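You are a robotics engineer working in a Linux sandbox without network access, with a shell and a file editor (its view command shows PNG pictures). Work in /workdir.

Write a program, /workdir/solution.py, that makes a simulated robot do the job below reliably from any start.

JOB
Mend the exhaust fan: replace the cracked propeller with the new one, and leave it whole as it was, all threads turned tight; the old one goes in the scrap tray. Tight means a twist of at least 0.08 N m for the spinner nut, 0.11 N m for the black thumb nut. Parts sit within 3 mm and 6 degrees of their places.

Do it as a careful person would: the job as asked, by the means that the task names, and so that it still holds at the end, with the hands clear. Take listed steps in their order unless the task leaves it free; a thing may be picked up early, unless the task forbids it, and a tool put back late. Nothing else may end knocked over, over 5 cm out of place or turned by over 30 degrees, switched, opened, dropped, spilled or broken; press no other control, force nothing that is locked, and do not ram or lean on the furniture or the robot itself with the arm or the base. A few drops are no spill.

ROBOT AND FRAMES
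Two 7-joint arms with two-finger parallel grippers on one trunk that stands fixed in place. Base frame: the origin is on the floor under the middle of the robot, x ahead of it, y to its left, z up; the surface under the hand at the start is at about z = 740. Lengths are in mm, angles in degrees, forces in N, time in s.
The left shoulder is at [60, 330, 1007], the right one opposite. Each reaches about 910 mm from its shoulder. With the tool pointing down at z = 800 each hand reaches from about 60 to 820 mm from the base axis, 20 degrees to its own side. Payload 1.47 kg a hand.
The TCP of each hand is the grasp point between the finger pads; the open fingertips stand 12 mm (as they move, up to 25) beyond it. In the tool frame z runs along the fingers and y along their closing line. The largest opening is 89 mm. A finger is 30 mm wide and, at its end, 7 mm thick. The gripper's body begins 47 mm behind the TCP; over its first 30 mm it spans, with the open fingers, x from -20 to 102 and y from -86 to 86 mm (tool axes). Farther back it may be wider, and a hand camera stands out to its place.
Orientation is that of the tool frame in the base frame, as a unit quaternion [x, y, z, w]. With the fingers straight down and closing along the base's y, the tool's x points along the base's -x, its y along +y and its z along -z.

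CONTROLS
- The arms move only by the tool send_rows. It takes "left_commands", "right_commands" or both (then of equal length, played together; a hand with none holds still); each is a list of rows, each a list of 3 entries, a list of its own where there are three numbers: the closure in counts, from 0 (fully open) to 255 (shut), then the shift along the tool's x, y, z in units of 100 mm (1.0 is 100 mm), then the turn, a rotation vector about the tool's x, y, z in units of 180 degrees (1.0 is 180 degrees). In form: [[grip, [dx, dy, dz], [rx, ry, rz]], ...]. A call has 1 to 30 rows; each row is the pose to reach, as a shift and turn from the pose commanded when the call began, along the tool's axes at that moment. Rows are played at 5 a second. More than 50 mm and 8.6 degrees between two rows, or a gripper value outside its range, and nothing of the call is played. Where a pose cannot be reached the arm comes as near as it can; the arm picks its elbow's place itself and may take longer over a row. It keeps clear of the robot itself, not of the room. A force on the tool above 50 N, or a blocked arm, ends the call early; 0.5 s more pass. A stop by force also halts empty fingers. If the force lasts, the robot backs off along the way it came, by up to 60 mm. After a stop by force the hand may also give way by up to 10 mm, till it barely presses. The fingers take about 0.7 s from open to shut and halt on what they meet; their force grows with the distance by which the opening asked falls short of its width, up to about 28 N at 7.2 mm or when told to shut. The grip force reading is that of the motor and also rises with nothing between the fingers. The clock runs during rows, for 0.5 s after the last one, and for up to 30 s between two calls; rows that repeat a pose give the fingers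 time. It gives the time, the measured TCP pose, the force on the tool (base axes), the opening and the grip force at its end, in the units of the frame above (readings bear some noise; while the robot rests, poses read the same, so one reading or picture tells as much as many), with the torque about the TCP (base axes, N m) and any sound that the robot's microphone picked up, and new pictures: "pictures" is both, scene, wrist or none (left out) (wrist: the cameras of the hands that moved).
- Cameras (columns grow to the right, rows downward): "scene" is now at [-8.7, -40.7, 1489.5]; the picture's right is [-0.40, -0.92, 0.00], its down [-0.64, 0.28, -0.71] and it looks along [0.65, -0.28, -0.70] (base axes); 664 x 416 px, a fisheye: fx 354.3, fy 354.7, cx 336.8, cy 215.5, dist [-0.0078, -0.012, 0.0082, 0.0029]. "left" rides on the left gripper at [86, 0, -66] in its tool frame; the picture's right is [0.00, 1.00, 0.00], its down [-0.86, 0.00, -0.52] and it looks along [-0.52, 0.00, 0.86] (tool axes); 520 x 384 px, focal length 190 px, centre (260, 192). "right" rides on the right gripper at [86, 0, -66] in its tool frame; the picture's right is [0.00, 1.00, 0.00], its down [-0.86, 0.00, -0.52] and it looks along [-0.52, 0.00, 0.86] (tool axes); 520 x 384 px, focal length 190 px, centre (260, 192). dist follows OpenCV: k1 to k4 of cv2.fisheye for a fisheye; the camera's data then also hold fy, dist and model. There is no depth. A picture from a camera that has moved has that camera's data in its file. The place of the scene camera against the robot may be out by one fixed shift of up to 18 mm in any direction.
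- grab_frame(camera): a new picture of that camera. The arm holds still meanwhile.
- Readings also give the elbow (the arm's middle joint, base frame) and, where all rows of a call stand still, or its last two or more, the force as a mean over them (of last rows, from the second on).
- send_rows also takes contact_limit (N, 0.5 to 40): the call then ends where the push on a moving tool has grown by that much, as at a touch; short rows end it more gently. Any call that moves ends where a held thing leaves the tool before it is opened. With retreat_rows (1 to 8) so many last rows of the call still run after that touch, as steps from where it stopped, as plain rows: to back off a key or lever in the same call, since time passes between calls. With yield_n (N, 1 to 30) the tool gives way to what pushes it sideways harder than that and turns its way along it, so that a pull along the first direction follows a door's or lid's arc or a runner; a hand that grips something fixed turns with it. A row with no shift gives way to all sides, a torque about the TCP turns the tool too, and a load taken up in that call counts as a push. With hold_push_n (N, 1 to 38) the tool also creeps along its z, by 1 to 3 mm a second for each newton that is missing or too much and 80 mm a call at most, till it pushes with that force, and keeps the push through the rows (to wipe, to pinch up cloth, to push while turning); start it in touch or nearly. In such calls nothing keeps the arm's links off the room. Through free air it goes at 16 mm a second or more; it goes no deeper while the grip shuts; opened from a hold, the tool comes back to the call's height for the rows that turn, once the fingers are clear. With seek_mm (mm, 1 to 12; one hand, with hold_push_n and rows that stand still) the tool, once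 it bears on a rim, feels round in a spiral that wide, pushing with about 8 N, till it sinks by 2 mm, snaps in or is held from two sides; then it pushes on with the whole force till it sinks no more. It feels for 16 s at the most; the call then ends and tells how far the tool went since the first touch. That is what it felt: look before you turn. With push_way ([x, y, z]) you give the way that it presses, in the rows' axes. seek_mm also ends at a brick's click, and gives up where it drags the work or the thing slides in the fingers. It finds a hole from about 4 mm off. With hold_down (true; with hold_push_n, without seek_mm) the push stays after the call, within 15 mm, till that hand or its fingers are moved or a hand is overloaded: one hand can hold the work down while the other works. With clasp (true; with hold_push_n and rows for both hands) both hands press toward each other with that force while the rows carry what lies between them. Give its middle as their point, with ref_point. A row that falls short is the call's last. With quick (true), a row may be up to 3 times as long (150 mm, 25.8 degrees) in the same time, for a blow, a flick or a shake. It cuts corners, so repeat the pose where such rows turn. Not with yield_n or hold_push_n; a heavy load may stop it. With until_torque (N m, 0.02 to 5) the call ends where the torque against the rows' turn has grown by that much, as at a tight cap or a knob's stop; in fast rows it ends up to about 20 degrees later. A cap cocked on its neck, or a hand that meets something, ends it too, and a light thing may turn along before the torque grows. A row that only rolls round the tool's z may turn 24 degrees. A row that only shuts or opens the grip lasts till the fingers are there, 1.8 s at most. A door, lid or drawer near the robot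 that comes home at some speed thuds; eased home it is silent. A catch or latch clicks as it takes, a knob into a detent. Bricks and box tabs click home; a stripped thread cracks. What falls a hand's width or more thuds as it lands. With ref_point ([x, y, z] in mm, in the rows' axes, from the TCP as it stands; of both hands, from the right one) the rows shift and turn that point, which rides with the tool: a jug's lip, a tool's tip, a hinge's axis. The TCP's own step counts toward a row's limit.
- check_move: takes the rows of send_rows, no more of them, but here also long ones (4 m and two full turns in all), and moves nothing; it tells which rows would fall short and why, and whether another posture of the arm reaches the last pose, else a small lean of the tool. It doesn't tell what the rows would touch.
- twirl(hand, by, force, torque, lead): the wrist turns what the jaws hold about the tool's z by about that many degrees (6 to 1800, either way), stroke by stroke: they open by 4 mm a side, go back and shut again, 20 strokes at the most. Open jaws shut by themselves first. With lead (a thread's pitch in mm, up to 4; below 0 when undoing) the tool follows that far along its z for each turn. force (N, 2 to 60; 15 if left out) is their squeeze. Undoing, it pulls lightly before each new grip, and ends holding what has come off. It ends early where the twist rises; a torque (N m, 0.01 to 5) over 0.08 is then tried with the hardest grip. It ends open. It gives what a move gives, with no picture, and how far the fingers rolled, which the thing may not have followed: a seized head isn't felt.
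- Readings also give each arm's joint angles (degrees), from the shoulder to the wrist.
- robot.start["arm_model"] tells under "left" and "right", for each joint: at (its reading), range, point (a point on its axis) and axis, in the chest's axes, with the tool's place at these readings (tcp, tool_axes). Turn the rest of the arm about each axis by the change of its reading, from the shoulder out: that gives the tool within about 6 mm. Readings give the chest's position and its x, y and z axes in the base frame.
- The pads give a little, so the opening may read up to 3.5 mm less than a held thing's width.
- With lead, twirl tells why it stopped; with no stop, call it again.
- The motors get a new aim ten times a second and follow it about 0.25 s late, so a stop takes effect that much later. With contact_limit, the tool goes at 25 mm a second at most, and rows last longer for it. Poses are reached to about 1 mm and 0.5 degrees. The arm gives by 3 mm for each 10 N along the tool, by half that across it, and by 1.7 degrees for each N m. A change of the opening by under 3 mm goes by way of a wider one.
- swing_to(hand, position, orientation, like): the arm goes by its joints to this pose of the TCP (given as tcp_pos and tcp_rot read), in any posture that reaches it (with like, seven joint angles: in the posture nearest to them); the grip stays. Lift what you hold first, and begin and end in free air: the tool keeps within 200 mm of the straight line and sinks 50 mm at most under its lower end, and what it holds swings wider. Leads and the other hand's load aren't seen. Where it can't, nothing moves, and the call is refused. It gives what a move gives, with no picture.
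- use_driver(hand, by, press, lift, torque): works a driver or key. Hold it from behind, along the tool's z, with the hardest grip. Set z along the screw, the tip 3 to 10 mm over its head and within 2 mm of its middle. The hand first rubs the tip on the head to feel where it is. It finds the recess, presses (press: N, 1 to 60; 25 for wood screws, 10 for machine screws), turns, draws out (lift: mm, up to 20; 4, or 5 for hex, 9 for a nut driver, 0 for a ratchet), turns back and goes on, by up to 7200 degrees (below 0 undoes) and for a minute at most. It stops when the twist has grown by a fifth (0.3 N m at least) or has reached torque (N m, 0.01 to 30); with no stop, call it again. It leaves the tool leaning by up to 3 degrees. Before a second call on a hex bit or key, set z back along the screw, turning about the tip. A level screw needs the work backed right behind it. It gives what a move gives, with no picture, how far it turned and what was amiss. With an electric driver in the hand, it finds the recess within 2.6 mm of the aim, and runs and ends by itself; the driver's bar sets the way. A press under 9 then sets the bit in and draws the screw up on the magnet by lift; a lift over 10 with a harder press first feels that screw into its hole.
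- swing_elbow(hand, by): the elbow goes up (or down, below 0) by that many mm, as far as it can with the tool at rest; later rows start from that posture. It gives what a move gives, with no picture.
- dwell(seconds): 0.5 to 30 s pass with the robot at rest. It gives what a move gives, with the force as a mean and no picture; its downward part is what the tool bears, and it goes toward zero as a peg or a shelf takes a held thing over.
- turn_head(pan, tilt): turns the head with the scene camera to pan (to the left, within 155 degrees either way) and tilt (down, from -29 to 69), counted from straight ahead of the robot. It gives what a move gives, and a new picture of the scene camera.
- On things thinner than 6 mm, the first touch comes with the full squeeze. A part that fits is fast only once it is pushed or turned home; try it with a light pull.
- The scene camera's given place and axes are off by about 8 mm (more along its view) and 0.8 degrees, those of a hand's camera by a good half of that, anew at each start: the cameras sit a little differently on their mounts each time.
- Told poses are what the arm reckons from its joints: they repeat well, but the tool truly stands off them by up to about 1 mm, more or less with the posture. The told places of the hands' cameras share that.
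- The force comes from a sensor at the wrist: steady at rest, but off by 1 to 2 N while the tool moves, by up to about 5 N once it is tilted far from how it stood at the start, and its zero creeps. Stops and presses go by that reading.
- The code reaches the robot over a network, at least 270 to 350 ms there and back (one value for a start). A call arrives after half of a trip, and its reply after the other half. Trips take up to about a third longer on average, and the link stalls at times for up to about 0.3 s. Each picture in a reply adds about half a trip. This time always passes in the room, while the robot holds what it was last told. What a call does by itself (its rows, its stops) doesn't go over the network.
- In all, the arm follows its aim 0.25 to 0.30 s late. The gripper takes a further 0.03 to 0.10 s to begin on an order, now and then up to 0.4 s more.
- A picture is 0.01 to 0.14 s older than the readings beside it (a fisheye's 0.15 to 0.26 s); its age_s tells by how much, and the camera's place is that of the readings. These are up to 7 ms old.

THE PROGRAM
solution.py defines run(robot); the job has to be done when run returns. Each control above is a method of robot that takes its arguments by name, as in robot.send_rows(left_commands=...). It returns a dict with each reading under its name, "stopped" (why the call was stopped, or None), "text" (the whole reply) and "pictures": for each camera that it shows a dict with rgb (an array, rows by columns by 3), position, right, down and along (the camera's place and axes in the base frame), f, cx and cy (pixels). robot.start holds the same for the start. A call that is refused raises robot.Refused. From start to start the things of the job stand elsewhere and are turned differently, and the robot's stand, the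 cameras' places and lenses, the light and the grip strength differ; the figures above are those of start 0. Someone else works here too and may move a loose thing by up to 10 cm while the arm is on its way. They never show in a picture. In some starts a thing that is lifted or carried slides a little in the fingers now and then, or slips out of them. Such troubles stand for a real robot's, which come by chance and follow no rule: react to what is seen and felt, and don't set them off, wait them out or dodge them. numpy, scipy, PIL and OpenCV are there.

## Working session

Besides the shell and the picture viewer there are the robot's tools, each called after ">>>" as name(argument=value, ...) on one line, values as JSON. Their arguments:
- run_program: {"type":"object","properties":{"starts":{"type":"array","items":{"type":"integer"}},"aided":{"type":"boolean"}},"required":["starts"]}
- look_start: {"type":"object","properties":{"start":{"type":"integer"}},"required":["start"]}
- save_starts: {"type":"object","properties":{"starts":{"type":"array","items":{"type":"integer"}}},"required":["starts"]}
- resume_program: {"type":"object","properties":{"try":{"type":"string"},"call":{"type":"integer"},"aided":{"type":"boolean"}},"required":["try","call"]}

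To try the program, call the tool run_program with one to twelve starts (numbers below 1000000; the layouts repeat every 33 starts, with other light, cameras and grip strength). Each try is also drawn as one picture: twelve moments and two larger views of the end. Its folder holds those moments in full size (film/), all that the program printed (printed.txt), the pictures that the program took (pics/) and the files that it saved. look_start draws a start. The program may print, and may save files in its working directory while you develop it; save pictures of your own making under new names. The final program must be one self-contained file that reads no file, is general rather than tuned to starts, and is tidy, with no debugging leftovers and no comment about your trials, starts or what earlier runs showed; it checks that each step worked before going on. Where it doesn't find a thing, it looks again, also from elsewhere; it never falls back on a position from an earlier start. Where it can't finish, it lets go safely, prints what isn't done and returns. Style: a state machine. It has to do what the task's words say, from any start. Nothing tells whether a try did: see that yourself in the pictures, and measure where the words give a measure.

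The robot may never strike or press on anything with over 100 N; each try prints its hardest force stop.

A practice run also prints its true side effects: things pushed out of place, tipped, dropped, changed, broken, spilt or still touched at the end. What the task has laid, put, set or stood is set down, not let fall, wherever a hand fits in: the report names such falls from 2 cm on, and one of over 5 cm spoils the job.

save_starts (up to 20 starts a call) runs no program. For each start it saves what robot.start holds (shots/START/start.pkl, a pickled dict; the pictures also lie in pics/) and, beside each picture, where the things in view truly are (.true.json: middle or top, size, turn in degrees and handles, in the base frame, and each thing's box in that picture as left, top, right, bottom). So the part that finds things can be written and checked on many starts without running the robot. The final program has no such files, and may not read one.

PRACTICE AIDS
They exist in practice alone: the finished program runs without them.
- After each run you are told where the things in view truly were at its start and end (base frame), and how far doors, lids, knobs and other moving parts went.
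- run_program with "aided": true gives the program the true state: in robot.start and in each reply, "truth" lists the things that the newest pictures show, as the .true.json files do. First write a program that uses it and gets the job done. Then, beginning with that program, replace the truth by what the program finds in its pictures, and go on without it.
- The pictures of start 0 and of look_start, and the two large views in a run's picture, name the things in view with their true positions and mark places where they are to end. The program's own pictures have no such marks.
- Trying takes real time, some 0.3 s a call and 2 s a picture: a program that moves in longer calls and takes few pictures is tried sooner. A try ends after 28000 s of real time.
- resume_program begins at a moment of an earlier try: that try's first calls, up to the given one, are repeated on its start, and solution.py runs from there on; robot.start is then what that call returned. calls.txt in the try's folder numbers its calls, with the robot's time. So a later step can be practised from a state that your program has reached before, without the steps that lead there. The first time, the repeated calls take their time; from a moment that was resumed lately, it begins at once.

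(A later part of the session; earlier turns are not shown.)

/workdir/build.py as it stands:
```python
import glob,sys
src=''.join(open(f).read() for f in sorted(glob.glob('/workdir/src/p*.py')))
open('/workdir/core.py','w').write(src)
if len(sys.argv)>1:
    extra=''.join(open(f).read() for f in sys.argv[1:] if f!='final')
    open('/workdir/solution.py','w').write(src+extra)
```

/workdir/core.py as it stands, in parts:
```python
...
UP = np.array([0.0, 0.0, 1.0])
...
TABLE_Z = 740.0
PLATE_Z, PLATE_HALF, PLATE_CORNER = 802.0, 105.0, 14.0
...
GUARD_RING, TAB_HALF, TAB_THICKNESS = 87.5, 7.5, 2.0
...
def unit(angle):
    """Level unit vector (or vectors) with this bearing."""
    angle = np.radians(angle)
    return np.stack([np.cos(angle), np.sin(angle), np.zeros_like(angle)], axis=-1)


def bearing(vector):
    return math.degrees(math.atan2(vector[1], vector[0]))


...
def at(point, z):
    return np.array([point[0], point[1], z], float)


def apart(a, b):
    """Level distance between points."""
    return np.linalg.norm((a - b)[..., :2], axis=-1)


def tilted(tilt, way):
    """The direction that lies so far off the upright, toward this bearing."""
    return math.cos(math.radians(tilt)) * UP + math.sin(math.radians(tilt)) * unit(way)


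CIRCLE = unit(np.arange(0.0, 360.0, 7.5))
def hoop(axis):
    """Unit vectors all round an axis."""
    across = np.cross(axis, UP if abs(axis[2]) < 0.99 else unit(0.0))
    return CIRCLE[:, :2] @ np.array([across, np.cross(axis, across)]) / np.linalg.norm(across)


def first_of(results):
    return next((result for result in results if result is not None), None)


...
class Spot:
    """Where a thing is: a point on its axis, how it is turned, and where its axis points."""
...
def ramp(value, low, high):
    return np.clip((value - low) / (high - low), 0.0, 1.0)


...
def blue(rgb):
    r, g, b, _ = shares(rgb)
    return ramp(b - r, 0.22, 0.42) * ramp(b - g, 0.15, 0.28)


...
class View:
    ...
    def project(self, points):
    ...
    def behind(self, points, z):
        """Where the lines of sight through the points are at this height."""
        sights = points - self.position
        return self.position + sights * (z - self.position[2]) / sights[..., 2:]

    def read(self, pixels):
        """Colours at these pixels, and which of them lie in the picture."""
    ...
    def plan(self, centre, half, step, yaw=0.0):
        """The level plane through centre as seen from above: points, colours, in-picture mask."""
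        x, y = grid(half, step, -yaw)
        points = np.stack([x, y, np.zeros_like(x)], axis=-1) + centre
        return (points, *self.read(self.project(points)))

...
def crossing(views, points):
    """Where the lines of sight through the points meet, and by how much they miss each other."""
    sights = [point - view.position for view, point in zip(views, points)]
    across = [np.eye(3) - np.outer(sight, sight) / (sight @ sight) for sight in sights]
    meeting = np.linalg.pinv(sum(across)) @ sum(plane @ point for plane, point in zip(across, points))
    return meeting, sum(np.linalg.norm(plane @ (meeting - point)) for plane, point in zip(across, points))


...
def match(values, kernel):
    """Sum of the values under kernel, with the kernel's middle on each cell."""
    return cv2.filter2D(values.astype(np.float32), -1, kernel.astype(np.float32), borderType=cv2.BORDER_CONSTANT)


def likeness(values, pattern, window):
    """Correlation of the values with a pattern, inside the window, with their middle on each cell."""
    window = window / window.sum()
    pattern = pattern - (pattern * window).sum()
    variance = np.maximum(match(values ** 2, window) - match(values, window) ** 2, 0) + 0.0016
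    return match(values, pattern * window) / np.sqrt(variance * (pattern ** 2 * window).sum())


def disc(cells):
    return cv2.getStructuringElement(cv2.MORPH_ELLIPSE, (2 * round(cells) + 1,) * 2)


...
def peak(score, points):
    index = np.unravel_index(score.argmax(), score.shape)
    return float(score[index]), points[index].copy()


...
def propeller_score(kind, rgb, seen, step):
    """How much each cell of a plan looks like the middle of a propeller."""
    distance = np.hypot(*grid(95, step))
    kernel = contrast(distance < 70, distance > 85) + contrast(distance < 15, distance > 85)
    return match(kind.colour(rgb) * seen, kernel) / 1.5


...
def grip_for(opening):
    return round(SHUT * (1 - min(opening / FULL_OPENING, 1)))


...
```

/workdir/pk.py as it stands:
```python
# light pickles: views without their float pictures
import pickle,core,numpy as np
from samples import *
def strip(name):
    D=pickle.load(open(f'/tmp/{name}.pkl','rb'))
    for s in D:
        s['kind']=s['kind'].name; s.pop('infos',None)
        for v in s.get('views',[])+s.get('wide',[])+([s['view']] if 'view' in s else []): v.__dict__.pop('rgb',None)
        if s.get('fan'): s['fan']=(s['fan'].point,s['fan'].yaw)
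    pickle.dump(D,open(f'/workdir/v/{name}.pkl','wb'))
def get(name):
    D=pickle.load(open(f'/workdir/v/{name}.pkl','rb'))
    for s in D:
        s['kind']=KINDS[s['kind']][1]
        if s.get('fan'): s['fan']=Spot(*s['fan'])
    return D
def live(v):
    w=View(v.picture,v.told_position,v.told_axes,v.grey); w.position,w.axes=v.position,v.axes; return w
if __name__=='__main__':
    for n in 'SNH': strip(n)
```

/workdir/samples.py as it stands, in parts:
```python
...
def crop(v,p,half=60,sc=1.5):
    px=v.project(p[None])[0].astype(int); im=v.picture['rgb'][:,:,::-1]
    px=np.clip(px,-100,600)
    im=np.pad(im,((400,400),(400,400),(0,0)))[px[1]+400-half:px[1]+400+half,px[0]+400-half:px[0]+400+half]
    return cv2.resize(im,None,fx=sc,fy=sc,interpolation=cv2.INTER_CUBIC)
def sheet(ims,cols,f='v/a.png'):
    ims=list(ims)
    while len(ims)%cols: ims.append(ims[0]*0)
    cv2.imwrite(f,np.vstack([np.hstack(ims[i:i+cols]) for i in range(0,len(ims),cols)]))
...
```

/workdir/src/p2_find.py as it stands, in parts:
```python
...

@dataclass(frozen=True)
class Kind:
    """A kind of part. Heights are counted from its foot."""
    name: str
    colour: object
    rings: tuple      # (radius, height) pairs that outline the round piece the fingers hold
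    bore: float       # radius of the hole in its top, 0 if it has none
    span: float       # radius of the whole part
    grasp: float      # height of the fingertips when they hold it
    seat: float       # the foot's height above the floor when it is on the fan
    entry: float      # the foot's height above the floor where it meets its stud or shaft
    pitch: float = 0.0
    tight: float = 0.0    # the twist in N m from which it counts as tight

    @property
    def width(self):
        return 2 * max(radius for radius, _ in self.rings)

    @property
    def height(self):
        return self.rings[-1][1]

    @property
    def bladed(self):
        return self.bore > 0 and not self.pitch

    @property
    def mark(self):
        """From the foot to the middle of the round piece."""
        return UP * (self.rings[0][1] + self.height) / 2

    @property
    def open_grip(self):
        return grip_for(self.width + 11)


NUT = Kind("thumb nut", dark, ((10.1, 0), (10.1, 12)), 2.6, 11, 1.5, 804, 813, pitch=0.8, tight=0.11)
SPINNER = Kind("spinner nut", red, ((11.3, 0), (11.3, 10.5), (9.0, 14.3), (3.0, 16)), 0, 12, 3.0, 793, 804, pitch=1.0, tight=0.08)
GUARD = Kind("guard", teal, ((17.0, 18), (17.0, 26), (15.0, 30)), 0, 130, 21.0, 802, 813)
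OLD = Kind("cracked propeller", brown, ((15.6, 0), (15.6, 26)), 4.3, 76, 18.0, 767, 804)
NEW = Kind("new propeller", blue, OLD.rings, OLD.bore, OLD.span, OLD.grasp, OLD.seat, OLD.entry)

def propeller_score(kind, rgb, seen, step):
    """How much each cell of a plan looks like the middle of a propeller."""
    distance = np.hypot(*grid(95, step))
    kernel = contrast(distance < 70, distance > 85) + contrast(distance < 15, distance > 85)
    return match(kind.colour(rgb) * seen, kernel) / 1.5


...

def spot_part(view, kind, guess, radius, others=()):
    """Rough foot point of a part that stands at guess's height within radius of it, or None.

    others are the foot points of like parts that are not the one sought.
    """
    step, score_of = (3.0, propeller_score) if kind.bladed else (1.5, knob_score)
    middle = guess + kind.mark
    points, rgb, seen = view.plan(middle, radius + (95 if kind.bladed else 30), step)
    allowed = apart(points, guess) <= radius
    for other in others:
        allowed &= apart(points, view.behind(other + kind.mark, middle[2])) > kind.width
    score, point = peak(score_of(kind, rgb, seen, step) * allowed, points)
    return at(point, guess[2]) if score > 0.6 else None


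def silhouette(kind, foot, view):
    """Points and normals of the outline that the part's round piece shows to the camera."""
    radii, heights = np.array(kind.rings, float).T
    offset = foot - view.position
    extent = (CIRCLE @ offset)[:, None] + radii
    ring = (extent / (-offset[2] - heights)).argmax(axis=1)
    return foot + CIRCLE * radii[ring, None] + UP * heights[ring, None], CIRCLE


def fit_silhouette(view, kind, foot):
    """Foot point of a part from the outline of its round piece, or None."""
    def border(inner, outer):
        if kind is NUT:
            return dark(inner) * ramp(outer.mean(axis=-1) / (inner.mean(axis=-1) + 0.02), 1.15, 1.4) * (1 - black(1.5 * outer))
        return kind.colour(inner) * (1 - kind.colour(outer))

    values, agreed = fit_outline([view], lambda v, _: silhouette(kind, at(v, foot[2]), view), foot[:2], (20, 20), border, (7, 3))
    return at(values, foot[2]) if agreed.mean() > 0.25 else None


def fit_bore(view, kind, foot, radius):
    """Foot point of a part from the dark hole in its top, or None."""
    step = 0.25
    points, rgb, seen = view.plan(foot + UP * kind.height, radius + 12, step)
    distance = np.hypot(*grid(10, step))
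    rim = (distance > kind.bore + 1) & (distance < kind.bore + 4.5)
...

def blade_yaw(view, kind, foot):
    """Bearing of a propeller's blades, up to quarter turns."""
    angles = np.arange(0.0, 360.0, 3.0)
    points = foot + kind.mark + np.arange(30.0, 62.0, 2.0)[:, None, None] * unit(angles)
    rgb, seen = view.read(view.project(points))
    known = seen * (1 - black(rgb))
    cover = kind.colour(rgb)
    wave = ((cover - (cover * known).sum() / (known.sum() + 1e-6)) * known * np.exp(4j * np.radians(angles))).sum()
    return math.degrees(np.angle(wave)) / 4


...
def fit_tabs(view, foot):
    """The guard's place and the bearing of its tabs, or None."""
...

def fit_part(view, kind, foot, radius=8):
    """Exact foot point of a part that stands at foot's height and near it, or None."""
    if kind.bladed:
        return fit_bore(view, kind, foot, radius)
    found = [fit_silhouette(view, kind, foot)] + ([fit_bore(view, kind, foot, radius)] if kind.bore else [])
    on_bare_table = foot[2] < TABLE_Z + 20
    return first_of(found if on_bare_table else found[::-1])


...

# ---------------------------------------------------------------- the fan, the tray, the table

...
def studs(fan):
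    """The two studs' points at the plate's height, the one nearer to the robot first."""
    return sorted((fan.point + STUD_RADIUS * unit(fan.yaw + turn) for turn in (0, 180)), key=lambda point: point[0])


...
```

```bash
cd /workdir
python3 - <<'EOF'
s=open('/workdir/src/p2_find.py').read()
a=s.index('@dataclass(frozen=True)\nclass Kind'); b=s.index('def propeller_score')
s=s[:a]+'''@dataclass(frozen=True)
class Kind:
    """A kind of part. Heights are counted from its foot."""
    name: str
    colour: object
    rings: tuple      # (radius, height) pairs that outline the round piece the fingers hold
    holes: tuple      # (radius, height) pairs of the mouths of its bore
    mark: float       # height of the point on its axis that is looked for
    span: float       # radius of the whole part
    grasp: float      # height of the fingertips when they hold it
    seat: float       # the foot's height above the floor when it is on the fan
    entry: float      # the foot's height above the floor where it meets its stud or shaft
    pitch: float = 0.0
    tight: float = 0.0    # the twist in N m from which it counts as tight

    @property
    def width(self):
        return 2 * max(radius for radius, _ in self.rings)

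    @property
    def height(self):
        return self.rings[-1][1]

    @property
    def bladed(self):
        return bool(self.holes) and not self.pitch

    @property
    def open_grip(self):
        return grip_for(self.width + 11)


NUT = Kind("thumb nut", dark, rings=((10.1, 0), (10.1, 12)), holes=((2.6, 0), (2.6, 12)),
           mark=6, span=11, grasp=1.5, seat=804, entry=813, pitch=0.8, tight=0.11)
SPINNER = Kind("spinner nut", red, rings=((11.3, 0), (11.3, 10.5), (9.0, 14.3), (3.0, 16)), holes=((3.6, 0),),
               mark=8, span=12, grasp=3, seat=793, entry=804, pitch=1.0, tight=0.08)
GUARD = Kind("guard", teal, rings=((17.0, 18), (17.0, 26), (15.0, 30)), holes=(),
             mark=24, span=130, grasp=21, seat=802, entry=813)
OLD = Kind("cracked propeller", brown, rings=((15.6, 0), (15.6, 26)), holes=((4.3, 26),),
           mark=26, span=76, grasp=18, seat=767, entry=804)
NEW = replace(OLD, name="new propeller", colour=blue)
BLADE_HEIGHT = 12.0


'''+s[b:]
a=s.index('def spot_part'); b=s.index('def blade_yaw')
s=s[:a]+'''def spot_part(view, kind, guess, radius, others=()):
    """Rough foot point of a part that stands at guess's height within radius of it, or None.

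    others are the foot points of like parts that are not the one sought.
    """
    step, score_of, height = (3.0, propeller_score, BLADE_HEIGHT) if kind.bladed else (1.5, knob_score, kind.mark)
    points, rgb, seen = view.plan(guess + height * UP, radius + (95 if kind.bladed else 30), step)
    allowed = apart(points, guess) <= radius
    for other in others:
        allowed &= apart(points, view.behind(other + height * UP, guess[2] + height)) > kind.width
    score, point = peak(score_of(kind, rgb, seen, step) * allowed, points)
    return at(point, guess[2]) if score > 0.5 else None


def shading(kind, rgb, step):
    """A plan in which the part reads high and what is round it low; a black part's bore reads higher, another's low."""
    if kind is NUT:
        return -np.log(np.clip(rgb.mean(axis=-1), 0.1, 1.0))

    def filled(values):
        return cv2.morphologyEx(values, cv2.MORPH_CLOSE, disc(6.5 / step))

    cover, level = kind.colour(rgb), rgb.max(axis=-1)
    lit = ramp(level / (filled(cover * level) + 0.01), 0.5, 0.8) if kind.holes else 1
    return lit * (cover if kind.bladed else filled(cover))


def stencil(view, kind, mark, axis, step):
    """How the round piece of a part with this mark and axis reads in a plan through the mark, and the window to match."""
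    middle, directions = round((kind.width / 2 + 11) / step), hoop(axis)

    def shape(rings):
        image = np.zeros((2 * middle + 1,) * 2, np.float32)
        if rings:
            points = np.concatenate([mark + (radius - step / 2) * directions + (height - kind.mark) * axis for radius, height in rings])
            cells = (view.behind(points, mark[2]) - mark)[:, 1::-1] / step + middle
            cv2.fillConvexPoly(image, cv2.convexHull(np.round(16 * cells).astype(np.int32)), 1.0, shift=4)
        return image

    body, top_shows = shape(kind.rings), axis @ (view.position - mark) > 0
    bore = shape([hole for hole in kind.holes if (hole[1] > 0) == top_shows])
    window = shape([(10, kind.height)]) if kind.bladed else cv2.dilate(body, disc(5 / step))
    return body + (1.5 if kind is NUT else -1) * bore, window


def match_part(view, kind, mark, radius, axes=(UP,), step=0.5):
    """For each axis, how well the part matches within radius of mark, and where on the level plane through it."""
    points, rgb, seen = view.plan(mark, radius + kind.width / 2 + 11, step)
    values, near = shading(kind, rgb, step), (apart(points, mark) <= radius) & seen
    return [peak(likeness(values, *stencil(view, kind, mark, axis, step)) * near, points) for axis in axes]


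def fit_part(view, kind, foot, radius=8):
    """Exact foot point of a part that stands upright at foot's height and near it, or None."""
    (score, mark), = match_part(view, kind, foot + kind.mark * UP, radius)
    return at(mark, foot[2]) if score > 0.45 else None


def wide_axis(views, kind, mark):
    """The axis of a guard or a propeller: the one that puts its rim where the pictures show it."""
    def rim_score(axis):
        radius, height = (GUARD_RIM, 1.5) if kind is GUARD else (kind.span - 6, BLADE_HEIGHT)
        rim, directions = mark + (height - kind.mark) * axis, hoop(axis)
        score = 0.0
        for view in views:
            (inner, outer), seen = view.read(view.project(rim + np.array([radius, radius + RIM_STEP[kind.bladed]])[:, None, None] * directions))
            edge = ramp(inner[:, 2] / (outer[:, 2] + 0.02), 1.05, 1.3) if kind is GUARD else kind.colour(inner) * (1 - kind.colour(outer))
            score += (edge * seen.all(axis=0)).mean()
        return score * (1.1 if axis is UP else 1)

    return max([UP] + [tilted(tilt, way) for tilt in range(9, 40, 3) for way in range(0, 360, 8)], key=rim_score)


GUARD_RIM, RIM_STEP = 91.0, (4.0, 9.0)


'''+s[b:]
s=s.replace("points = foot + kind.mark + np.arange(30.0","points = foot + BLADE_HEIGHT * UP + np.arange(30.0")
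a=s.index('def fit_part(view, kind, foot, radius=8):\n    """Exact foot point of a part that stands at foot'); b=s.index('# ---------------------------------------------------------------- the fan, the tray')
s=s[:a]+'''def triangulate(views, kind, mark):
    """The mark and the axis of a part that is roughly at mark, from two views; or None."""
    axes = [UP] + [-UP] * (kind is SPINNER) + list(unit(np.arange(0.0, 360.0 if kind is SPINNER else 180.0, 12.0))) * bool(kind.pitch)
    for radius, step in ((24, 1.0), (8, 0.75), (3, 0.5)):
        if not TABLE_Z - 40 < mark[2] < PLATE_Z + 90:
            return None
        matches = list(zip(*(match_part(view, kind, mark, radius, axes, step) for view in views)))
        axis, best = max(zip(axes, matches), key=lambda entry: sum(score for score, _ in entry[1]))
        scores, points = zip(*best)
        mark, miss = crossing(views, points)
    resting = TABLE_Z + (kind.mark if axis[2] else kind.width / 2)
    if miss > 4 or min(scores) < 0.5 or np.mean(scores) < 0.66 or not resting - 8 < mark[2] < PLATE_Z + 55:
        return None
    if mark[2] < resting + kind.width / 4.5:
        mark = np.mean([view.behind(point, resting) for view, point in zip(views, points)], axis=0)
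    elif not kind.pitch:
        axis = wide_axis(views, kind, mark)
    return mark, axis


def find_part(views, kind, guess, radius, others=()):
    """Exact place of a part near guess, on the table or above it, from two views; or None.

    A guard whose tabs do not show has no yaw.
    """
    for z in (guess[2], TABLE_Z, PLATE_Z + 8):
        feet = [spot_part(view, kind, at(guess, z), radius, others) for view in views]
        if all(foot is not None for foot in feet):
            found = triangulate(views, kind, crossing(views, feet)[0] + kind.mark * UP)
            if found:
                mark, axis = found
                foot = mark - kind.mark * axis
                if kind is GUARD:
                    tabs = first_of(fit_tabs(view, foot) for view in views)
                    return Spot(foot, tabs and tabs.yaw, axis)
                return Spot(foot, blade_yaw(views[0], kind, foot) if kind.bladed else 0.0, axis)
    return None


'''+s[b:]
open('/workdir/src/p2_find.py','w').write(s)
EOF
python3 build.py
cat > t28.py <<'EOF'
from pk import *
import sys,time,collections,itertools
CH={'thumb nut':6,'spinner nut':8,'guard':15,'cracked propeller':13,'new propeller':13}
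_mp=core.match_part; last=[]
def mp(*a,**k):
    r=_mp(*a,**k); last.append(max(x[0] for x in r)); return r
core.match_part=mp
rng=np.random.default_rng(1); E=collections.defaultdict(list)
for i,s in enumerate(get(sys.argv[1])):
    kind=s['kind']; views=[live(v) for v in s['views']]
    guess=s.get('guess',at(s['p']+rng.uniform(-15,15,3),740)); t0=time.time()
    twins=[at(q,804) for q in studs(s['fan'])] if s['fan'] and kind is NUT else ()
    sp=first_of(find_part(list(pair),kind,guess,r,twins) for pair in itertools.combinations(views,2) for r in (40,150))
    if sp is None: print(i,kind.name[:6],'none',s['truth'].get('tilt'),np.round(last[-2:],2)); continue
    e=sp.point+CH[kind.name]*sp.axis-s['p']; tl=math.degrees(math.acos(sp.axis[2]))
    E[kind.name].append([apart(e,0*e),abs(e[2]),min(last[-2:]),np.mean(last[-2:])])
    if sys.argv[1]=='S' and (not kind.pitch or s['truth'].get('tilt') not in (0,) or np.linalg.norm(e)>2.5) or np.linalg.norm(e)>2 or (tl>1 and sys.argv[1]=='N'): print(i,kind.name[:6],'true',s['truth'].get('tilt'),'->',round(tl),round(bearing(sp.axis)),'err',np.round(e,1),np.round(last[-2:],2),'%.1fs'%(time.time()-t0))
for k,e in E.items(): e=np.array(e); print(k,len(e),'xy %.2f %.2f z %.2f %.2f  min %.2f meanmin %.2f'%(e[:,0].mean(),e[:,0].max(),e[:,1].mean(),e[:,1].max(),e[:,2].min(),e[:,3].min()))
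EOF
python3 t28.py S; python3 t28.py N
```

```text
1 thumb  true 180 -> 0 0 err [-0.1 -0.4  0. ] [0.82 0.9 ] 0.3s
3 guard true 1 -> 9 48 err [-1.4 -0.5  1.6] [0.88 0.91] 0.1s
4 thumb  true 90 -> 90 144 err [0.1 0.5 0.1] [0.82 0.9 ] 0.3s
5 thumb  none 0 [0.59 0.63]
6 spinne none 24 [0.59 0.63]
7 cracke true 28 -> 30 -136 err [-1.1  0.6 -0.2] [0.77 0.86] 0.1s
8 spinne true 24 -> 0 0 err [0.3 0.9 2.3] [0.93 0.91] 0.6s
9 thumb  true 180 -> 0 0 err [ 0.5 -0.1 -0.6] [0.81 0.9 ] 0.3s
11 guard true 4 -> 12 -16 err [-0.5  0.6  4.1] [0.96 0.97] 0.1s
12 thumb  true 180 -> 0 0 err [-0.3  0.   0. ] [0.76 0.9 ] 0.3s
14 guard true 28 -> 39 -168 err [2.6 0.5 3.1] [0.89 0.94] 0.1s
15 thumb  none 90 [0.89 0.94]
17 guard true 0 -> 9 32 err [-1.3 -1.4  2.1] [0.95 0.95] 0.1s
21 cracke true 3 -> 0 0 err [0.4 0.5 0.4] [0.93 0.96] 0.1s
25 spinne true 90 -> 90 84 err [ 0.4  1.6 -0.7] [0.85 0.74] 0.9s
27 thumb  none 0 [0.7 0.9]
29 guard true 0 -> 9 -32 err [-1.4  0.7  3.2] [0.96 0.93] 0.1s
32 spinne true 90 -> 90 -72 err [-1.8  0.3 -0.7] [0.83 0.93] 1.2s
33 cracke none 26 [0.32 0.38]
34 spinne true 90 -> 90 -60 err [-0.   0.6 -0.7] [0.9  0.93] 0.6s
35 thumb  true 90 -> 90 120 err [ 0.7 -0.5  0.1] [0.84 0.86] 0.3s
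36 thumb  true 90 -> 90 144 err [0.2 0.5 0.1] [0.83 0.89] 0.3s
37 thumb  true 90 -> 90 60 err [ 0.2 -0.   0.1] [0.74 0.83] 0.3s
38 thumb  true 90 -> 90 60 err [ 0.7 -0.1  0.1] [0.84 0.91] 0.3s
39 spinne true 180 -> 180 -180 err [-0.6  1.2  0. ] [0.87 0.94] 0.6s
40 cracke true 25 -> 24 120 err [-0.5 -0.3 -0. ] [0.88 0.79] 0.2s
41 cracke true 25 -> 27 128 err [-0.   0.1  0.3] [0.95 0.86] 0.1s
42 cracke true 25 -> 36 104 err [-0.6 -2.3  1.3] [0.86 0.73] 0.1s
43 cracke true 0 -> 0 0 err [ 0.3 -0.4  3.5] [0.66 0.74] 0.2s
thumb nut 21 xy 0.59 1.70 z 0.21 1.09  min 0.61 meanmin 0.73
guard 5 xy 1.67 2.66 z 2.83 4.13  min 0.88 meanmin 0.89
cracked propeller 6 xy 0.91 2.39 z 0.96 3.47  min 0.66 meanmin 0.70
spinner nut 7 xy 0.99 1.86 z 0.78 2.33  min 0.74 meanmin 0.80
1 spinne none 0 [0. 0.]
21 thumb  none 0 [0.27 0.49]
new propeller 12 xy 0.45 0.87 z 0.00 0.00  min 0.93 meanmin 0.93
spinner nut 12 xy 0.41 1.11 z 0.00 0.00  min 0.90 meanmin 0.91
guard 13 xy 0.95 1.36 z 0.00 0.00  min 0.88 meanmin 0.90
thumb nut 37 xy 0.56 1.08 z 0.00 0.00  min 0.61 meanmin 0.74
```

```bash
cd /workdir; cat > t29.py <<'EOF'
from pk import *
N=[s for s in get('N') if s['kind'] is GUARD]
V=[[live(v) for v in s['views']] for s in N]
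for rings in (((17,18),(17,26),(15,30)),((17,20),(17,30)),((17,22),(17,30)),((17,22),(17,28),(15,30)),((17,24),(17,30)),((17.5,22),(17.5,29),(12,30)),((16.5,21),(16.5,30)),((17,20),(17,27),(14,30))):
    k=replace(GUARD,rings=rings); out=[]
    for s,vs in zip(N,V):
        m=at(s['p'],764)
        for r in (6,3):
            R=[match_part(v,k,m,r)[0] for v in vs]; m,_=crossing(vs,[x[1] for x in R])
        out.append([*(m-at(s['p'],764)),np.mean([x[0] for x in R])])
    out=np.array(out); print(rings,np.round(out.mean(0),3),np.round(out.std(0),2))
for h in (0,2,4,8):
    rr=np.arange(84,98.); P=0
    for s,vs in zip(N,V):
        for v in vs:
            rgb,seen=v.read(v.project(at(s['p'],740+h)+rr[:,None,None]*CIRCLE)); P=P+np.median(rgb[...,2],axis=1)/26
    print(h,np.round(P,2))
N=[s for s in get('N') if s['kind'] is NEW]
for h in (8,11,14):
    rr=np.arange(56,82.,2); P=0
    for s in N:
        for v in map(live,s['views']):
            rgb,seen=v.read(v.project(at(s['p'],740+h)+rr[:,None,None]*CIRCLE)); P=P+blue(rgb).mean(1)/24
    print(h,np.round(P,2))
EOF
python3 t29.py
```

```text
((17, 18), (17, 26), (15, 30)) [ 0.089 -0.013  3.088  0.924] [0.49 0.41 0.72 0.01]
((17, 20), (17, 30)) [0.117 0.039 0.178 0.906] [0.53 0.36 0.78 0.01]
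((17, 22), (17, 30)) [ 0.09   0.034 -0.572  0.924] [0.57 0.39 0.79 0.01]
((17, 22), (17, 28), (15, 30)) [0.124 0.062 0.626 0.939] [0.61 0.42 0.81 0.01]
((17, 24), (17, 30)) [ 0.106  0.029 -1.544  0.942] [0.54 0.37 0.97 0.01]
((17.5, 22), (17.5, 29), (12, 30)) [ 0.051 -0.049  0.114  0.88 ] [0.53 0.35 0.98 0.01]
((16.5, 21), (16.5, 30)) [ 0.103  0.093 -0.403  0.956] [0.58 0.37 0.88 0.  ]
((17, 20), (17, 27), (14, 30)) [0.069 0.028 1.754 0.932] [0.63 0.41 0.83 0.01]
0 [0.85 0.99 1.22 1.35 1.3  1.06 1.01 1.01 1.03 1.04 1.05 1.06 1.07 1.07]
2 [0.89 1.15 1.38 1.37 1.12 0.99 1.   1.02 1.04 1.05 1.06 1.06 1.07 1.08]
4 [1.04 1.32 1.4  1.19 1.01 0.99 1.01 1.03 1.05 1.06 1.06 1.07 1.08 1.08]
8 [1.22 1.21 1.07 1.02 1.   1.02 1.04 1.05 1.06 1.07 1.07 1.08 1.08 1.08]
8 [0.59 0.59 0.57 0.55 0.53 0.51 0.48 0.44 0.41 0.33 0.21 0.06 0.01]
11 [0.58 0.57 0.56 0.54 0.52 0.49 0.46 0.42 0.37 0.27 0.13 0.01 0.01]
14 [0.58 0.56 0.55 0.54 0.51 0.48 0.44 0.39 0.33 0.19 0.05 0.01 0.01]
```

```bash
cd /workdir; python3 - <<'EOF'
s=open('/workdir/src/p2_find.py').read()
s=s.replace("rings=((17.0, 18), (17.0, 26), (15.0, 30)), holes=(),\n             mark=24","rings=((16.6, 21), (16.6, 30)), holes=(),\n             mark=25")
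a=s.index('def wide_axis'); b=s.index('def blade_yaw')
s=s[:a]+'''def wide_axis(views, kind, mark):
    """The axis of a guard or a propeller: the one that puts its rim where the pictures show it."""
    radii, height = ((71.0, 79.0), BLADE_HEIGHT) if kind.bladed else ((GUARD_RING - 1, GUARD_RING + 3), TAB_THICKNESS)

    def rim_score(axis):
        points = mark + (height - kind.mark) * axis + np.array(radii)[:, None, None] * hoop(axis)
        score = 0.0
        for view in views:
            (inner, outer), seen = view.read(view.project(points))
            edge = kind.colour(inner) - kind.colour(outer) if kind.bladed else ramp(inner[:, 2] / (outer[:, 2] + 0.02), 1.05, 1.3)
            score += (edge * seen.all(axis=0)).mean()
        return score

    axis = max((tilted(tilt, way) for tilt in range(0, 40, 2) for way in range(0, 360, 6)), key=rim_score)
    return axis if axis[2] < 0.99 else UP


'''+s[b:]
open('/workdir/src/p2_find.py','w').write(s)
EOF
python3 build.py; python3 t28.py S | grep -E "guard|crack"
python3 - <<'EOF'
from pk import *
S=get('S')
for i in (7,33,40,42,14):
  s=S[i]; vs=[live(v) for v in s['views']]
  for z in (740,810):
    f=[spot_part(v,s['kind'],at(s['p'],z),60) for v in vs]
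    print(i,z,[None if x is None else np.round(x-s['p']) for x in f], None if any(x is None for x in f[:2]) else np.round(crossing(vs[:2],f[:2])[0]+s['kind'].mark*UP-s['p']))
EOF
```

```text
3 guard true 1 -> 0 0 err [-0.5  0.7 -2.5] [0.9  0.93] 0.2s
7 cracke true 28 -> 30 -138 err [-0.9  0.5 -0.2] [0.77 0.86] 0.3s
11 guard true 4 -> 0 0 err [ 1.5 -0.   0.5] [0.96 0.96] 0.2s
14 guard true 28 -> 26 -162 err [ 1.2  0.5 -1.6] [0.9  0.95] 0.2s
17 guard true 0 -> 0 0 err [-0.2 -0.6 -2.2] [0.96 0.97] 0.2s
21 cracke true 3 -> 0 0 err [0.4 0.5 0.4] [0.93 0.96] 0.3s
29 guard true 0 -> 0 0 err [-0.3 -0.2 -0.5] [0.97 0.96] 0.2s
33 cracke none 26 [0.32 0.38]
40 cracke true 25 -> 26 120 err [-0.3 -0.6  0.2] [0.88 0.79] 0.3s
41 cracke true 25 -> 26 126 err [-0.3  0.2  0.2] [0.95 0.86] 0.3s
42 cracke true 25 -> 24 108 err [-0.8  0.1 -0. ] [0.86 0.73] 0.3s
43 cracke true 0 -> 0 0 err [ 0.3 -0.4  3.5] [0.66 0.74] 0.3s
guard 5 xy 0.94 1.48 z 1.47 2.54  min 0.90 meanmin 0.92
cracked propeller 6 xy 0.66 1.04 z 0.75 3.47  min 0.66 meanmin 0.70
7 740 [array([  3.,  -3., -42.]), array([  0.,  18., -42.]), array([ -9.,   6., -42.])] [ 8.  8. 25.]
7 810 [array([21., 33., 28.]), array([24., 15., 28.]), array([24., 12., 28.])] [19. 27. 18.]
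33 740 [array([  3.,   0., -40.]), array([  3.,  21., -40.]), array([  0.,  24., -40.])] [ 9. 10. 26.]
33 810 [array([21., 39., 30.]), array([24., 15., 30.]), array([36., 30., 30.])] [17. 33.  4.]
40 740 [array([ -3.,  -9., -57.]), array([ 18.,   9., -57.])] [13. -4. 12.]
40 810 [array([ 9.,  3., 13.]), array([ 12., -12.,  13.])] [ 8. -2. 21.]
42 740 [array([ -6.,  -6., -57.]), array([  9.,  15., -57.])] [10. -5. 11.]
42 810 [array([36., -9., 13.]), array([ 15., -18.,  13.])] [22. -9. 16.]
14 740 [array([-16.,  -6., -54.]), array([ -8.,  12., -54.]), array([-26.,  12., -54.])] [-3. -2. 16.]
14 810 [array([ 9.,  3., 16.]), array([  2., -10.,  16.]), array([ 18., -10.,  16.])] [-2.  0.  5.]
```

```bash
cd /workdir; python3 - <<'EOF'
from pk import *
S=get('S'); s=S[33]; vs=[live(v) for v in s['views']]; k=s['kind']; ims=[]
m=s['p']+[9,10,26]
for v in vs:
    print([ (round(a,2),np.round(b-s['p'])) for a,b in match_part(v,k,m,24,[UP,tilted(26,-160)],1.0)], np.round(v.behind(s['p']+13*tilted(26,-160),m[2])-s['p']))
    pts,rgb,seen=v.plan(m,45,0.5); ims+= [np.clip(rgb[...,::-1]*120,0,255).astype(np.uint8), np.repeat((shading(k,rgb,0.5)*255).astype(np.uint8)[...,None],3,2)]
sheet(ims,6)
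EOF
```

```text
[(0.78, array([-1.,  2., 26.])), (0.82, array([-2.,  1., 26.]))] [-3.  3. 26.]
[(0.84, array([ 1., -6., 26.])), (0.91, array([ 1., -6., 26.]))] [-1. -5. 26.]
[(0.65, array([ 6., -1., 26.])), (0.82, array([ 5., -1., 26.]))] [ 4.  0. 26.]
```

View /workdir/v/a.png

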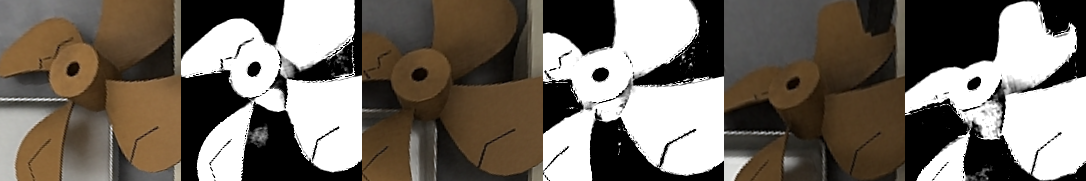

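```bash
cd /workdir; python3 - <<'EOF'
from pk import *
S=get('S'); s=S[33]; vs=[live(v) for v in s['views']]; k=s['kind']
_mp=core.match_part
def mp(v,k,m,r,*a):
    x=_mp(v,k,m,r,*a); print('  ',np.round(m-s['p']),r,round(x[0][0],2),np.round(x[0][1]-s['p'])); return x
core.match_part=mp
for d in ([0,0,0],[12,-9,0],[-12,12,0]):
    print(find_part(vs[:2],k,at(s['p']+d,740),40))
EOF
```

```text
   [ 9. 10. 26.] 24 0.79 [-2.  1. 26.]
   [ 9. 10. 26.] 24 0.84 [ 1. -7. 26.]
   [-4. -4. 10.] 8 0.86 [-4. -4. 10.]
   [-4. -4. 10.] 8 0.9 [-3. -3. 10.]
   [-3. -3. 11.] 3 0.88 [-4. -3. 11.]
   [-3. -3. 11.] 3 0.92 [-3. -3. 11.]
Spot(point=array([ 671.03001953, -161.8993289 ,  767.62013303]), yaw=-33.8658599126776, axis=array([-0.29332755, -0.32577325,  0.89879405]))
   [ 9. 10. 26.] 24 0.79 [-2.  1. 26.]
   [ 9. 10. 26.] 24 0.84 [ 1. -7. 26.]
   [-4. -4. 10.] 8 0.86 [-4. -4. 10.]
   [-4. -4. 10.] 8 0.9 [-3. -3. 10.]
   [-3. -3. 11.] 3 0.88 [-4. -3. 11.]
   [-3. -3. 11.] 3 0.92 [-3. -3. 11.]
Spot(point=array([ 671.03001953, -161.8993289 ,  767.62013303]), yaw=-33.8658599126776, axis=array([-0.29332755, -0.32577325,  0.89879405]))
   [ 9. 10. 26.] 24 0.79 [-2.  1. 26.]
   [ 9. 10. 26.] 24 0.84 [ 1. -7. 26.]
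   [-4. -4. 10.] 8 0.86 [-4. -4. 10.]
   [-4. -4. 10.] 8 0.9 [-3. -3. 10.]
   [-3. -3. 11.] 3 0.88 [-4. -3. 11.]
   [-3. -3. 11.] 3 0.92 [-3. -3. 11.]
Spot(point=array([ 671.03001953, -161.8993289 ,  767.62013303]), yaw=-33.8658599126776, axis=array([-0.29332755, -0.32577325,  0.89879405]))
```

```bash
cd /workdir; python3 - <<'EOF'
from pk import *
S=get('S'); rng=np.random.default_rng(0)
for i in (7,33,40,42,14):
  s=S[i]; vs=[live(v) for v in s['views']][:2]; k=s['kind']; out=[]
  for _ in range(12):
    g=at(s['p']+rng.uniform(-30,30,3),740)
    f=[spot_part(v,k,g,40) for v in vs]
    sc=[propeller_score(k,*v.plan(g+12*UP,135,3.)[1:],3.).max() for v in vs]
    out.append((find_part(vs,k,g,40) or find_part(vs,k,g,150)) is not None)
  print(i,out,np.round(sc,2))
EOF
```

```text
7 [True, True, True, True, True, True, True, True, True, True, True, True] [1.02 1.07]
33 [False, False, True, False, False, False, True, True, True, True, True, False] [0.99 1.07]
40 [True, True, True, True, True, True, True, True, True, True, True, True] [0.98 1.03]
42 [True, True, True, True, True, True, True, True, True, True, True, True] [0.96 1.06]
14 [True, True, True, True, True, True, True, True, True, True, True, True] [0.73 0.73]
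```

```bash
cd /workdir; python3 - <<'EOF'
s=open('/workdir/src/p2_find.py').read()
a=s.index('def triangulate'); b=s.index('    resting = TABLE_Z')
s=s[:a]+'''def triangulate(views, kind, marks):
    """The mark and the axis of a part that two views show roughly at these marks; or None."""
    axes = [UP] + [-UP] * (kind is SPINNER) + list(unit(np.arange(0.0, 360.0 if kind is SPINNER else 180.0, 12.0))) * bool(kind.pitch)
    for radius, step in ((kind.width, 1.0), (8, 0.75), (3, 0.5)):
        matches = zip(*(match_part(view, kind, mark, radius, axes, step) for view, mark in zip(views, marks)))
        axis, best = max(zip(axes, matches), key=lambda entry: sum(score for score, _ in entry[1]))
        scores, points = zip(*best)
        mark, miss = crossing(views, points)
        if not TABLE_Z - 30 < mark[2] < PLATE_Z + 60:
            return None
        marks = [mark] * len(views)
'''+s[b:]
s=s.replace("or not resting - 8 < mark[2] < PLATE_Z + 55:","or mark[2] < resting - 8:")
s=s.replace("triangulate(views, kind, crossing(views, feet)[0] + kind.mark * UP)","triangulate(views, kind, [foot + kind.mark * UP for foot in feet])")
open('/workdir/src/p2_find.py','w').write(s)
EOF
python3 build.py; python3 t28.py S | cut -c1-100; python3 t28.py N
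python3 - <<'EOF'
from pk import *
import collections
S=get('S'); rng=np.random.default_rng(0)
for i in (7,33,40,42,14):
  s=S[i]; vs=[live(v) for v in s['views']][:2]; k=s['kind']; out=[]
  for _ in range(12):
    g=at(s['p']+rng.uniform(-30,30,3),740)
    out.append((find_part(vs,k,g,40) or find_part(vs,k,g,150)) is not None)
  print(i,sum(out))
del S
E=collections.defaultdict(list)
for s in get('H'):
    kind=s['kind']; v=live(s['view']); foot=s['foot']
    if apart(foot,s['p'])>30: continue
    (sc,m),=match_part(v,kind,foot+kind.mark*UP,12)
    E[(s['who'],kind.name[:5],bool(s['lean']>0))].append((apart(m,s['p']),sc,apart(m,foot)))
for k,e in sorted(E.items()):
    e=np.array(e); print(k,len(e),'err %.2f %.2f'%(e[:,0].mean(),e[:,0].max()),'score min %.2f'%e[:,1].min(),'from guess %.2f'%e[:,2].max())
EOF
```

```text
1 thumb  true 180 -> 0 0 err [-0.1 -0.4  0. ] [0.82 0.9 ] 0.3s
3 guard true 1 -> 0 0 err [-0.4  0.9 -1.4] [0.92 0.95] 0.2s
4 thumb  true 90 -> 90 144 err [0.1 0.5 0.1] [0.82 0.9 ] 0.3s
5 thumb  none 0 [0.78 0.43]
6 spinne none 24 [0.78 0.43]
7 cracke true 28 -> 30 -138 err [-0.7  0.9  0. ] [0.77 0.86] 0.3s
8 spinne true 24 -> 0 0 err [0.4 1.  2.6] [0.92 0.92] 0.5s
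9 thumb  true 180 -> 0 0 err [ 0.4  0.1 -0.5] [0.82 0.91] 0.3s
11 guard true 4 -> 0 0 err [ 1.1 -0.2 -0.1] [0.96 0.96] 0.2s
12 thumb  true 180 -> 0 0 err [-0.3  0.1  0. ] [0.76 0.91] 0.3s
14 guard true 28 -> 28 -162 err [ 1.8  0.6 -0.7] [0.9  0.95] 0.2s
15 thumb  none 90 [0.59 0.56]
17 guard true 0 -> 0 0 err [-0.  -0.6 -1.4] [0.96 0.97] 0.2s
21 cracke true 3 -> 0 0 err [0.3 0.4 0.5] [0.94 0.96] 0.3s
25 spinne true 90 -> 90 84 err [ 0.3  1.7 -0.7] [0.85 0.75] 0.9s
27 thumb  none 0 [0.69 0.91]
29 guard true 0 -> 0 0 err [ 0.   0.  -0.2] [0.97 0.96] 0.2s
32 spinne true 90 -> 90 -72 err [-1.9  0.3 -0.7] [0.82 0.93] 1.2s
33 cracke none 26 [0.85 0.5 ]
34 spinne true 90 -> 90 -60 err [ 0.1  0.8 -0.7] [0.9  0.93] 0.5s
35 thumb  true 90 -> 90 120 err [ 0.5 -0.6  0.1] [0.84 0.86] 0.3s
36 thumb  true 90 -> 90 144 err [0.1 0.5 0.1] [0.84 0.89] 0.3s
37 thumb  true 90 -> 90 60 err [ 0.2 -0.1  0.1] [0.75 0.83] 0.3s
38 thumb  true 90 -> 90 60 err [ 0.6 -0.3  0.1] [0.84 0.91] 0.3s
39 spinne true 180 -> 180 -180 err [-0.6  1.1  0. ] [0.87 0.94] 0.6s
40 cracke true 25 -> 26 120 err [-0.4 -0.6  0.5] [0.88 0.79] 0.3s
41 cracke true 25 -> 26 126 err [-0.4  0.   0.1] [0.95 0.87] 0.3s
42 cracke true 25 -> 24 108 err [-1.   0.4 -0.6] [0.86 0.72] 0.3s
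43 cracke true 0 -> 0 0 err [ 0.2 -0.7  4.8] [0.65 0.73] 0.4s
thumb nut 21 xy 0.61 1.67 z 0.30 1.20  min 0.61 meanmin 0.73
guard 5 xy 0.92 1.86 z 0.76 1.39  min 0.90 meanmin 0.93
cracked propeller 6 xy 0.77 1.14 z 1.09 4.84  min 0.65 meanmin 0.69
spinner nut 7 xy 1.04 1.95 z 0.96 2.59  min 0.75 meanmin 0.80
1 spinne none 0 [0. 0.]
21 thumb  none 0 [0.32 0.45]
new propeller 12 xy 0.44 0.85 z 0.00 0.00  min 0.93 meanmin 0.94
spinner nut 12 xy 0.41 1.09 z 0.00 0.00  min 0.90 meanmin 0.91
guard 13 xy 0.61 1.36 z 0.00 0.00  min 0.91 meanmin 0.94
thumb nut 37 xy 0.56 0.96 z 0.00 0.00  min 0.60 meanmin 0.74
7 12
33 9
40 12
42 12
14 12
('check_hold', 'guard', False) 12 err 3.25 5.81 score min 0.79 from guess 4.24
('check_hold', 'new p', False) 5 err 0.63 1.22 score min 0.95 from guess 0.71
('check_hold', 'new p', True) 6 err 0.77 1.25 score min 0.94 from guess 0.71
('check_hold', 'spinn', False) 11 err 0.77 1.66 score min 0.79 from guess 0.71
('check_hold', 'thumb', False) 14 err 0.69 1.60 score min 0.53 from guess 1.12
('check_hold', 'thumb', True) 21 err 0.92 1.73 score min 0.62 from guess 2.24
('pick', 'guard', False) 13 err 1.87 4.88 score min 0.87 from guess 3.61
('pick', 'new p', False) 5 err 0.64 0.92 score min 0.93 from guess 0.50
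('pick', 'new p', True) 6 err 0.61 0.94 score min 0.93 from guess 0.71
('pick', 'spinn', False) 11 err 0.71 1.52 score min 0.94 from guess 1.00
('pick', 'thumb', False) 14 err 0.69 1.30 score min 0.76 from guess 0.71
('pick', 'thumb', True) 22 err 0.63 1.51 score min 0.74 from guess 1.00
('set_down', 'crack', False) 4 err 0.59 0.82 score min 0.95 from guess 1.00
('set_down', 'crack', True) 7 err 0.70 1.32 score min 0.93 from guess 1.00
('set_down', 'guard', False) 13 err 1.05 2.14 score min 0.92 from guess 2.50
('set_down', 'spinn', False) 11 err 0.84 2.15 score min 0.93 from guess 1.41
('set_down', 'thumb', False) 14 err 0.63 1.42 score min 0.70 from guess 1.41
('set_down', 'thumb', True) 23 err 0.72 1.30 score min 0.78 from guess 3.00
```

```bash
cd /workdir; sed -i 's/for radius, step in ((kind.width, 1.0)/for radius, step in ((max(kind.width, 0.6 * kind.span), 1.0)/' src/p2_find.py; python3 build.py
cat > t30.py <<'EOF'
from pk import *
import itertools
S=get('S'); rng=np.random.default_rng(0); s=S[33]; vs=[live(v) for v in s['views']][:2]
print(sum((find_part(vs,OLD,g,40) or find_part(vs,OLD,g,150)) is not None for g in [at(s['p']+rng.uniform(-30,30,3),740) for _ in range(12)])); del S
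N=[(s['p'],[live(v) for v in s['views']]) for s in get('N') if s['kind'] is GUARD][::2]
H=[(s['who'],s['p'],s['foot'],live(s['view'])) for s in get('H') if s['kind'] is GUARD and s['who']!='set_down'][::2]
R=[]
for r,h0,(h1,rt) in itertools.product((16.5,17),(16,18,20,22),((30,0),(28,15),(26,15),(27,12))):
    k=replace(GUARD,rings=((r,h0),(r,h1))+(((rt,30),) if rt else ())); z=[]; e=[]; sc=[]
    for p,vs in N:
        m=at(p,765)
        for rad in (6,3):
            X=[match_part(v,k,m,rad)[0] for v in vs]; m,_=crossing(vs,[x[1] for x in X])
        z.append(m[2]-765)
    for who,p,foot,v in H:
        (s_,m),=match_part(v,k,at(p,p[2]+10),8); u=unit(bearing(v.position-p)); e.append((m-p)@u); sc.append(s_)
    R.append((abs(np.mean(z))+abs(np.mean(e)),k.rings,np.mean(z),np.mean(e),np.std(e),np.mean(sc)))
for r in sorted(R,key=lambda r:r[0])[:12]: print(r[1],np.round(r[2:],2))
ims=[crop(v,at(p,p[2]+10),70,1.6) for who,p,foot,v in H[:8]]; sheet(ims,4)
print([round(p[2]-15-f[2],1) for w,p,f,v in H])
EOF
python3 t30.py
```

```text
12
((17, 22), (17, 27), (12, 30)) [0.94 0.08 0.78 0.88]
((16.5, 22), (16.5, 27), (12, 30)) [ 1.14 -0.33  0.7   0.87]
((16.5, 22), (16.5, 28), (15, 30)) [0.52 1.19 0.86 0.9 ]
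((17, 22), (17, 28), (15, 30)) [0.42 1.36 0.82 0.9 ]
((17, 16), (17, 30)) [0.54 1.27 1.19 0.81]
((17, 20), (17, 27), (12, 30)) [ 1.86 -0.    0.76  0.91]
((16.5, 18), (16.5, 30)) [0.2  1.74 0.84 0.88]
((16.5, 20), (16.5, 28), (15, 30)) [0.94 1.06 0.94 0.93]
((17, 16), (17, 28), (15, 30)) [ 1.95 -0.11  0.63  0.87]
((16.5, 20), (16.5, 27), (12, 30)) [ 1.66 -0.47  0.63  0.9 ]
((17, 18), (17, 30)) [0.54 1.6  0.91 0.83]
((17, 20), (17, 28), (15, 30)) [1.04 1.11 0.76 0.91]
[np.float64(0.0), np.float64(0.0), np.float64(-5.3), np.float64(0.1), np.float64(-3.4), np.float64(0.7), np.float64(0.0), np.float64(0.1), np.float64(-0.2), np.float64(0.1), np.float64(-0.1), np.float64(-0.1), np.float64(-0.5)]
```

View /workdir/v/a.png

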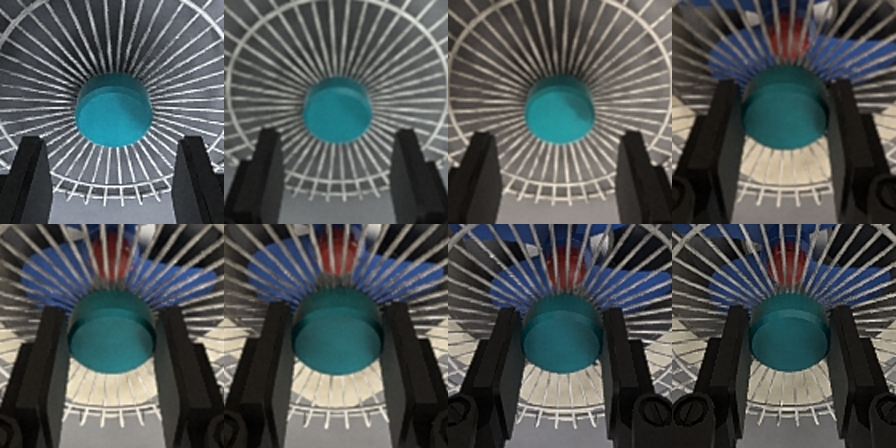

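```bash
cd /workdir; sed -i 's/rings=((16.6, 21), (16.6, 30)), holes=()/rings=((16.8, 20), (16.8, 27), (14.0, 30)), holes=()/' src/p2_find.py; python3 build.py
python3 - <<'EOF'
from pk import *
import collections
E=collections.defaultdict(list)
for s in get('H'):
    kind=s['kind']
    if kind is not GUARD: continue
    v=live(s['view']); foot=at(s['foot'],s['p'][2]-15)
    (sc,m),=match_part(v,kind,foot+kind.mark*UP,12)
    E[s['who']].append((apart(m,s['p']),sc,apart(m,foot),(m-s['p'])@unit(bearing(v.position-m))))
for k,e in sorted(E.items()):
    e=np.array(e); print(k,len(e),'err %.2f %.2f'%(e[:,0].mean(),e[:,0].max()),'score min %.2f'%e[:,1].min(),'from guess %.2f'%e[:,2].max(),'bias %.2f'%e[:,3].mean())
EOF
python3 t28.py S | grep guard; python3 t28.py N | grep guard
```

```text
check_hold 12 err 0.78 1.48 score min 0.90 from guess 1.80 bias 0.38
pick 13 err 1.21 2.06 score min 0.90 from guess 2.92 bias -0.96
set_down 13 err 1.22 2.33 score min 0.92 from guess 2.92 bias -1.06
3 guard true 1 -> 0 0 err [-0.5  0.6 -0.2] [0.91 0.95] 0.3s
11 guard true 4 -> 0 0 err [ 1.3 -0.3  2.6] [0.97 0.97] 0.3s
14 guard true 28 -> 28 -162 err [1.7 0.6 1.2] [0.91 0.96] 0.3s
17 guard true 0 -> 0 0 err [ 0.1 -0.8  2. ] [0.97 0.97] 0.3s
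29 guard true 0 -> 0 0 err [-0.2  0.   1.1] [0.97 0.96] 0.2s
guard 5 xy 0.98 1.83 z 1.45 2.61  min 0.91 meanmin 0.93
guard 13 xy 0.70 1.24 z 0.00 0.00  min 0.92 meanmin 0.94
```

```bash
cd /workdir; sed -i 's/rings=((16.8, 20), (16.8, 27), (14.0, 30)), holes=()/rings=((16.8, 20), (16.8, 27.5), (14.5, 30)), holes=()/' src/p2_find.py
grep -h "row's line" runs/014_start*/log.txt | awk '{print $3}' | sort | uniq -c; grep -h "row's line" runs/014_start4/log.txt | head -1 | cut -c130-500; grep -n "mark\b" src/p4_job.py src/p3_arm.py
```

```text
    134 feel
 14 (left hand): the force on the tool changed by as much as was asked; the commanded pose now lies on the row's line, as far along as the tool got"]
src/p4_job.py:582:        if view.share(blue, self.seat(self.new) + NEW.mark + 55 * CIRCLE) < 0.05:
src/p3_arm.py:229:        return self.play([(self.grip, start.toward(goal, mark / max(way, 1e-6))) for mark in marks], contact_limit=limit)
```

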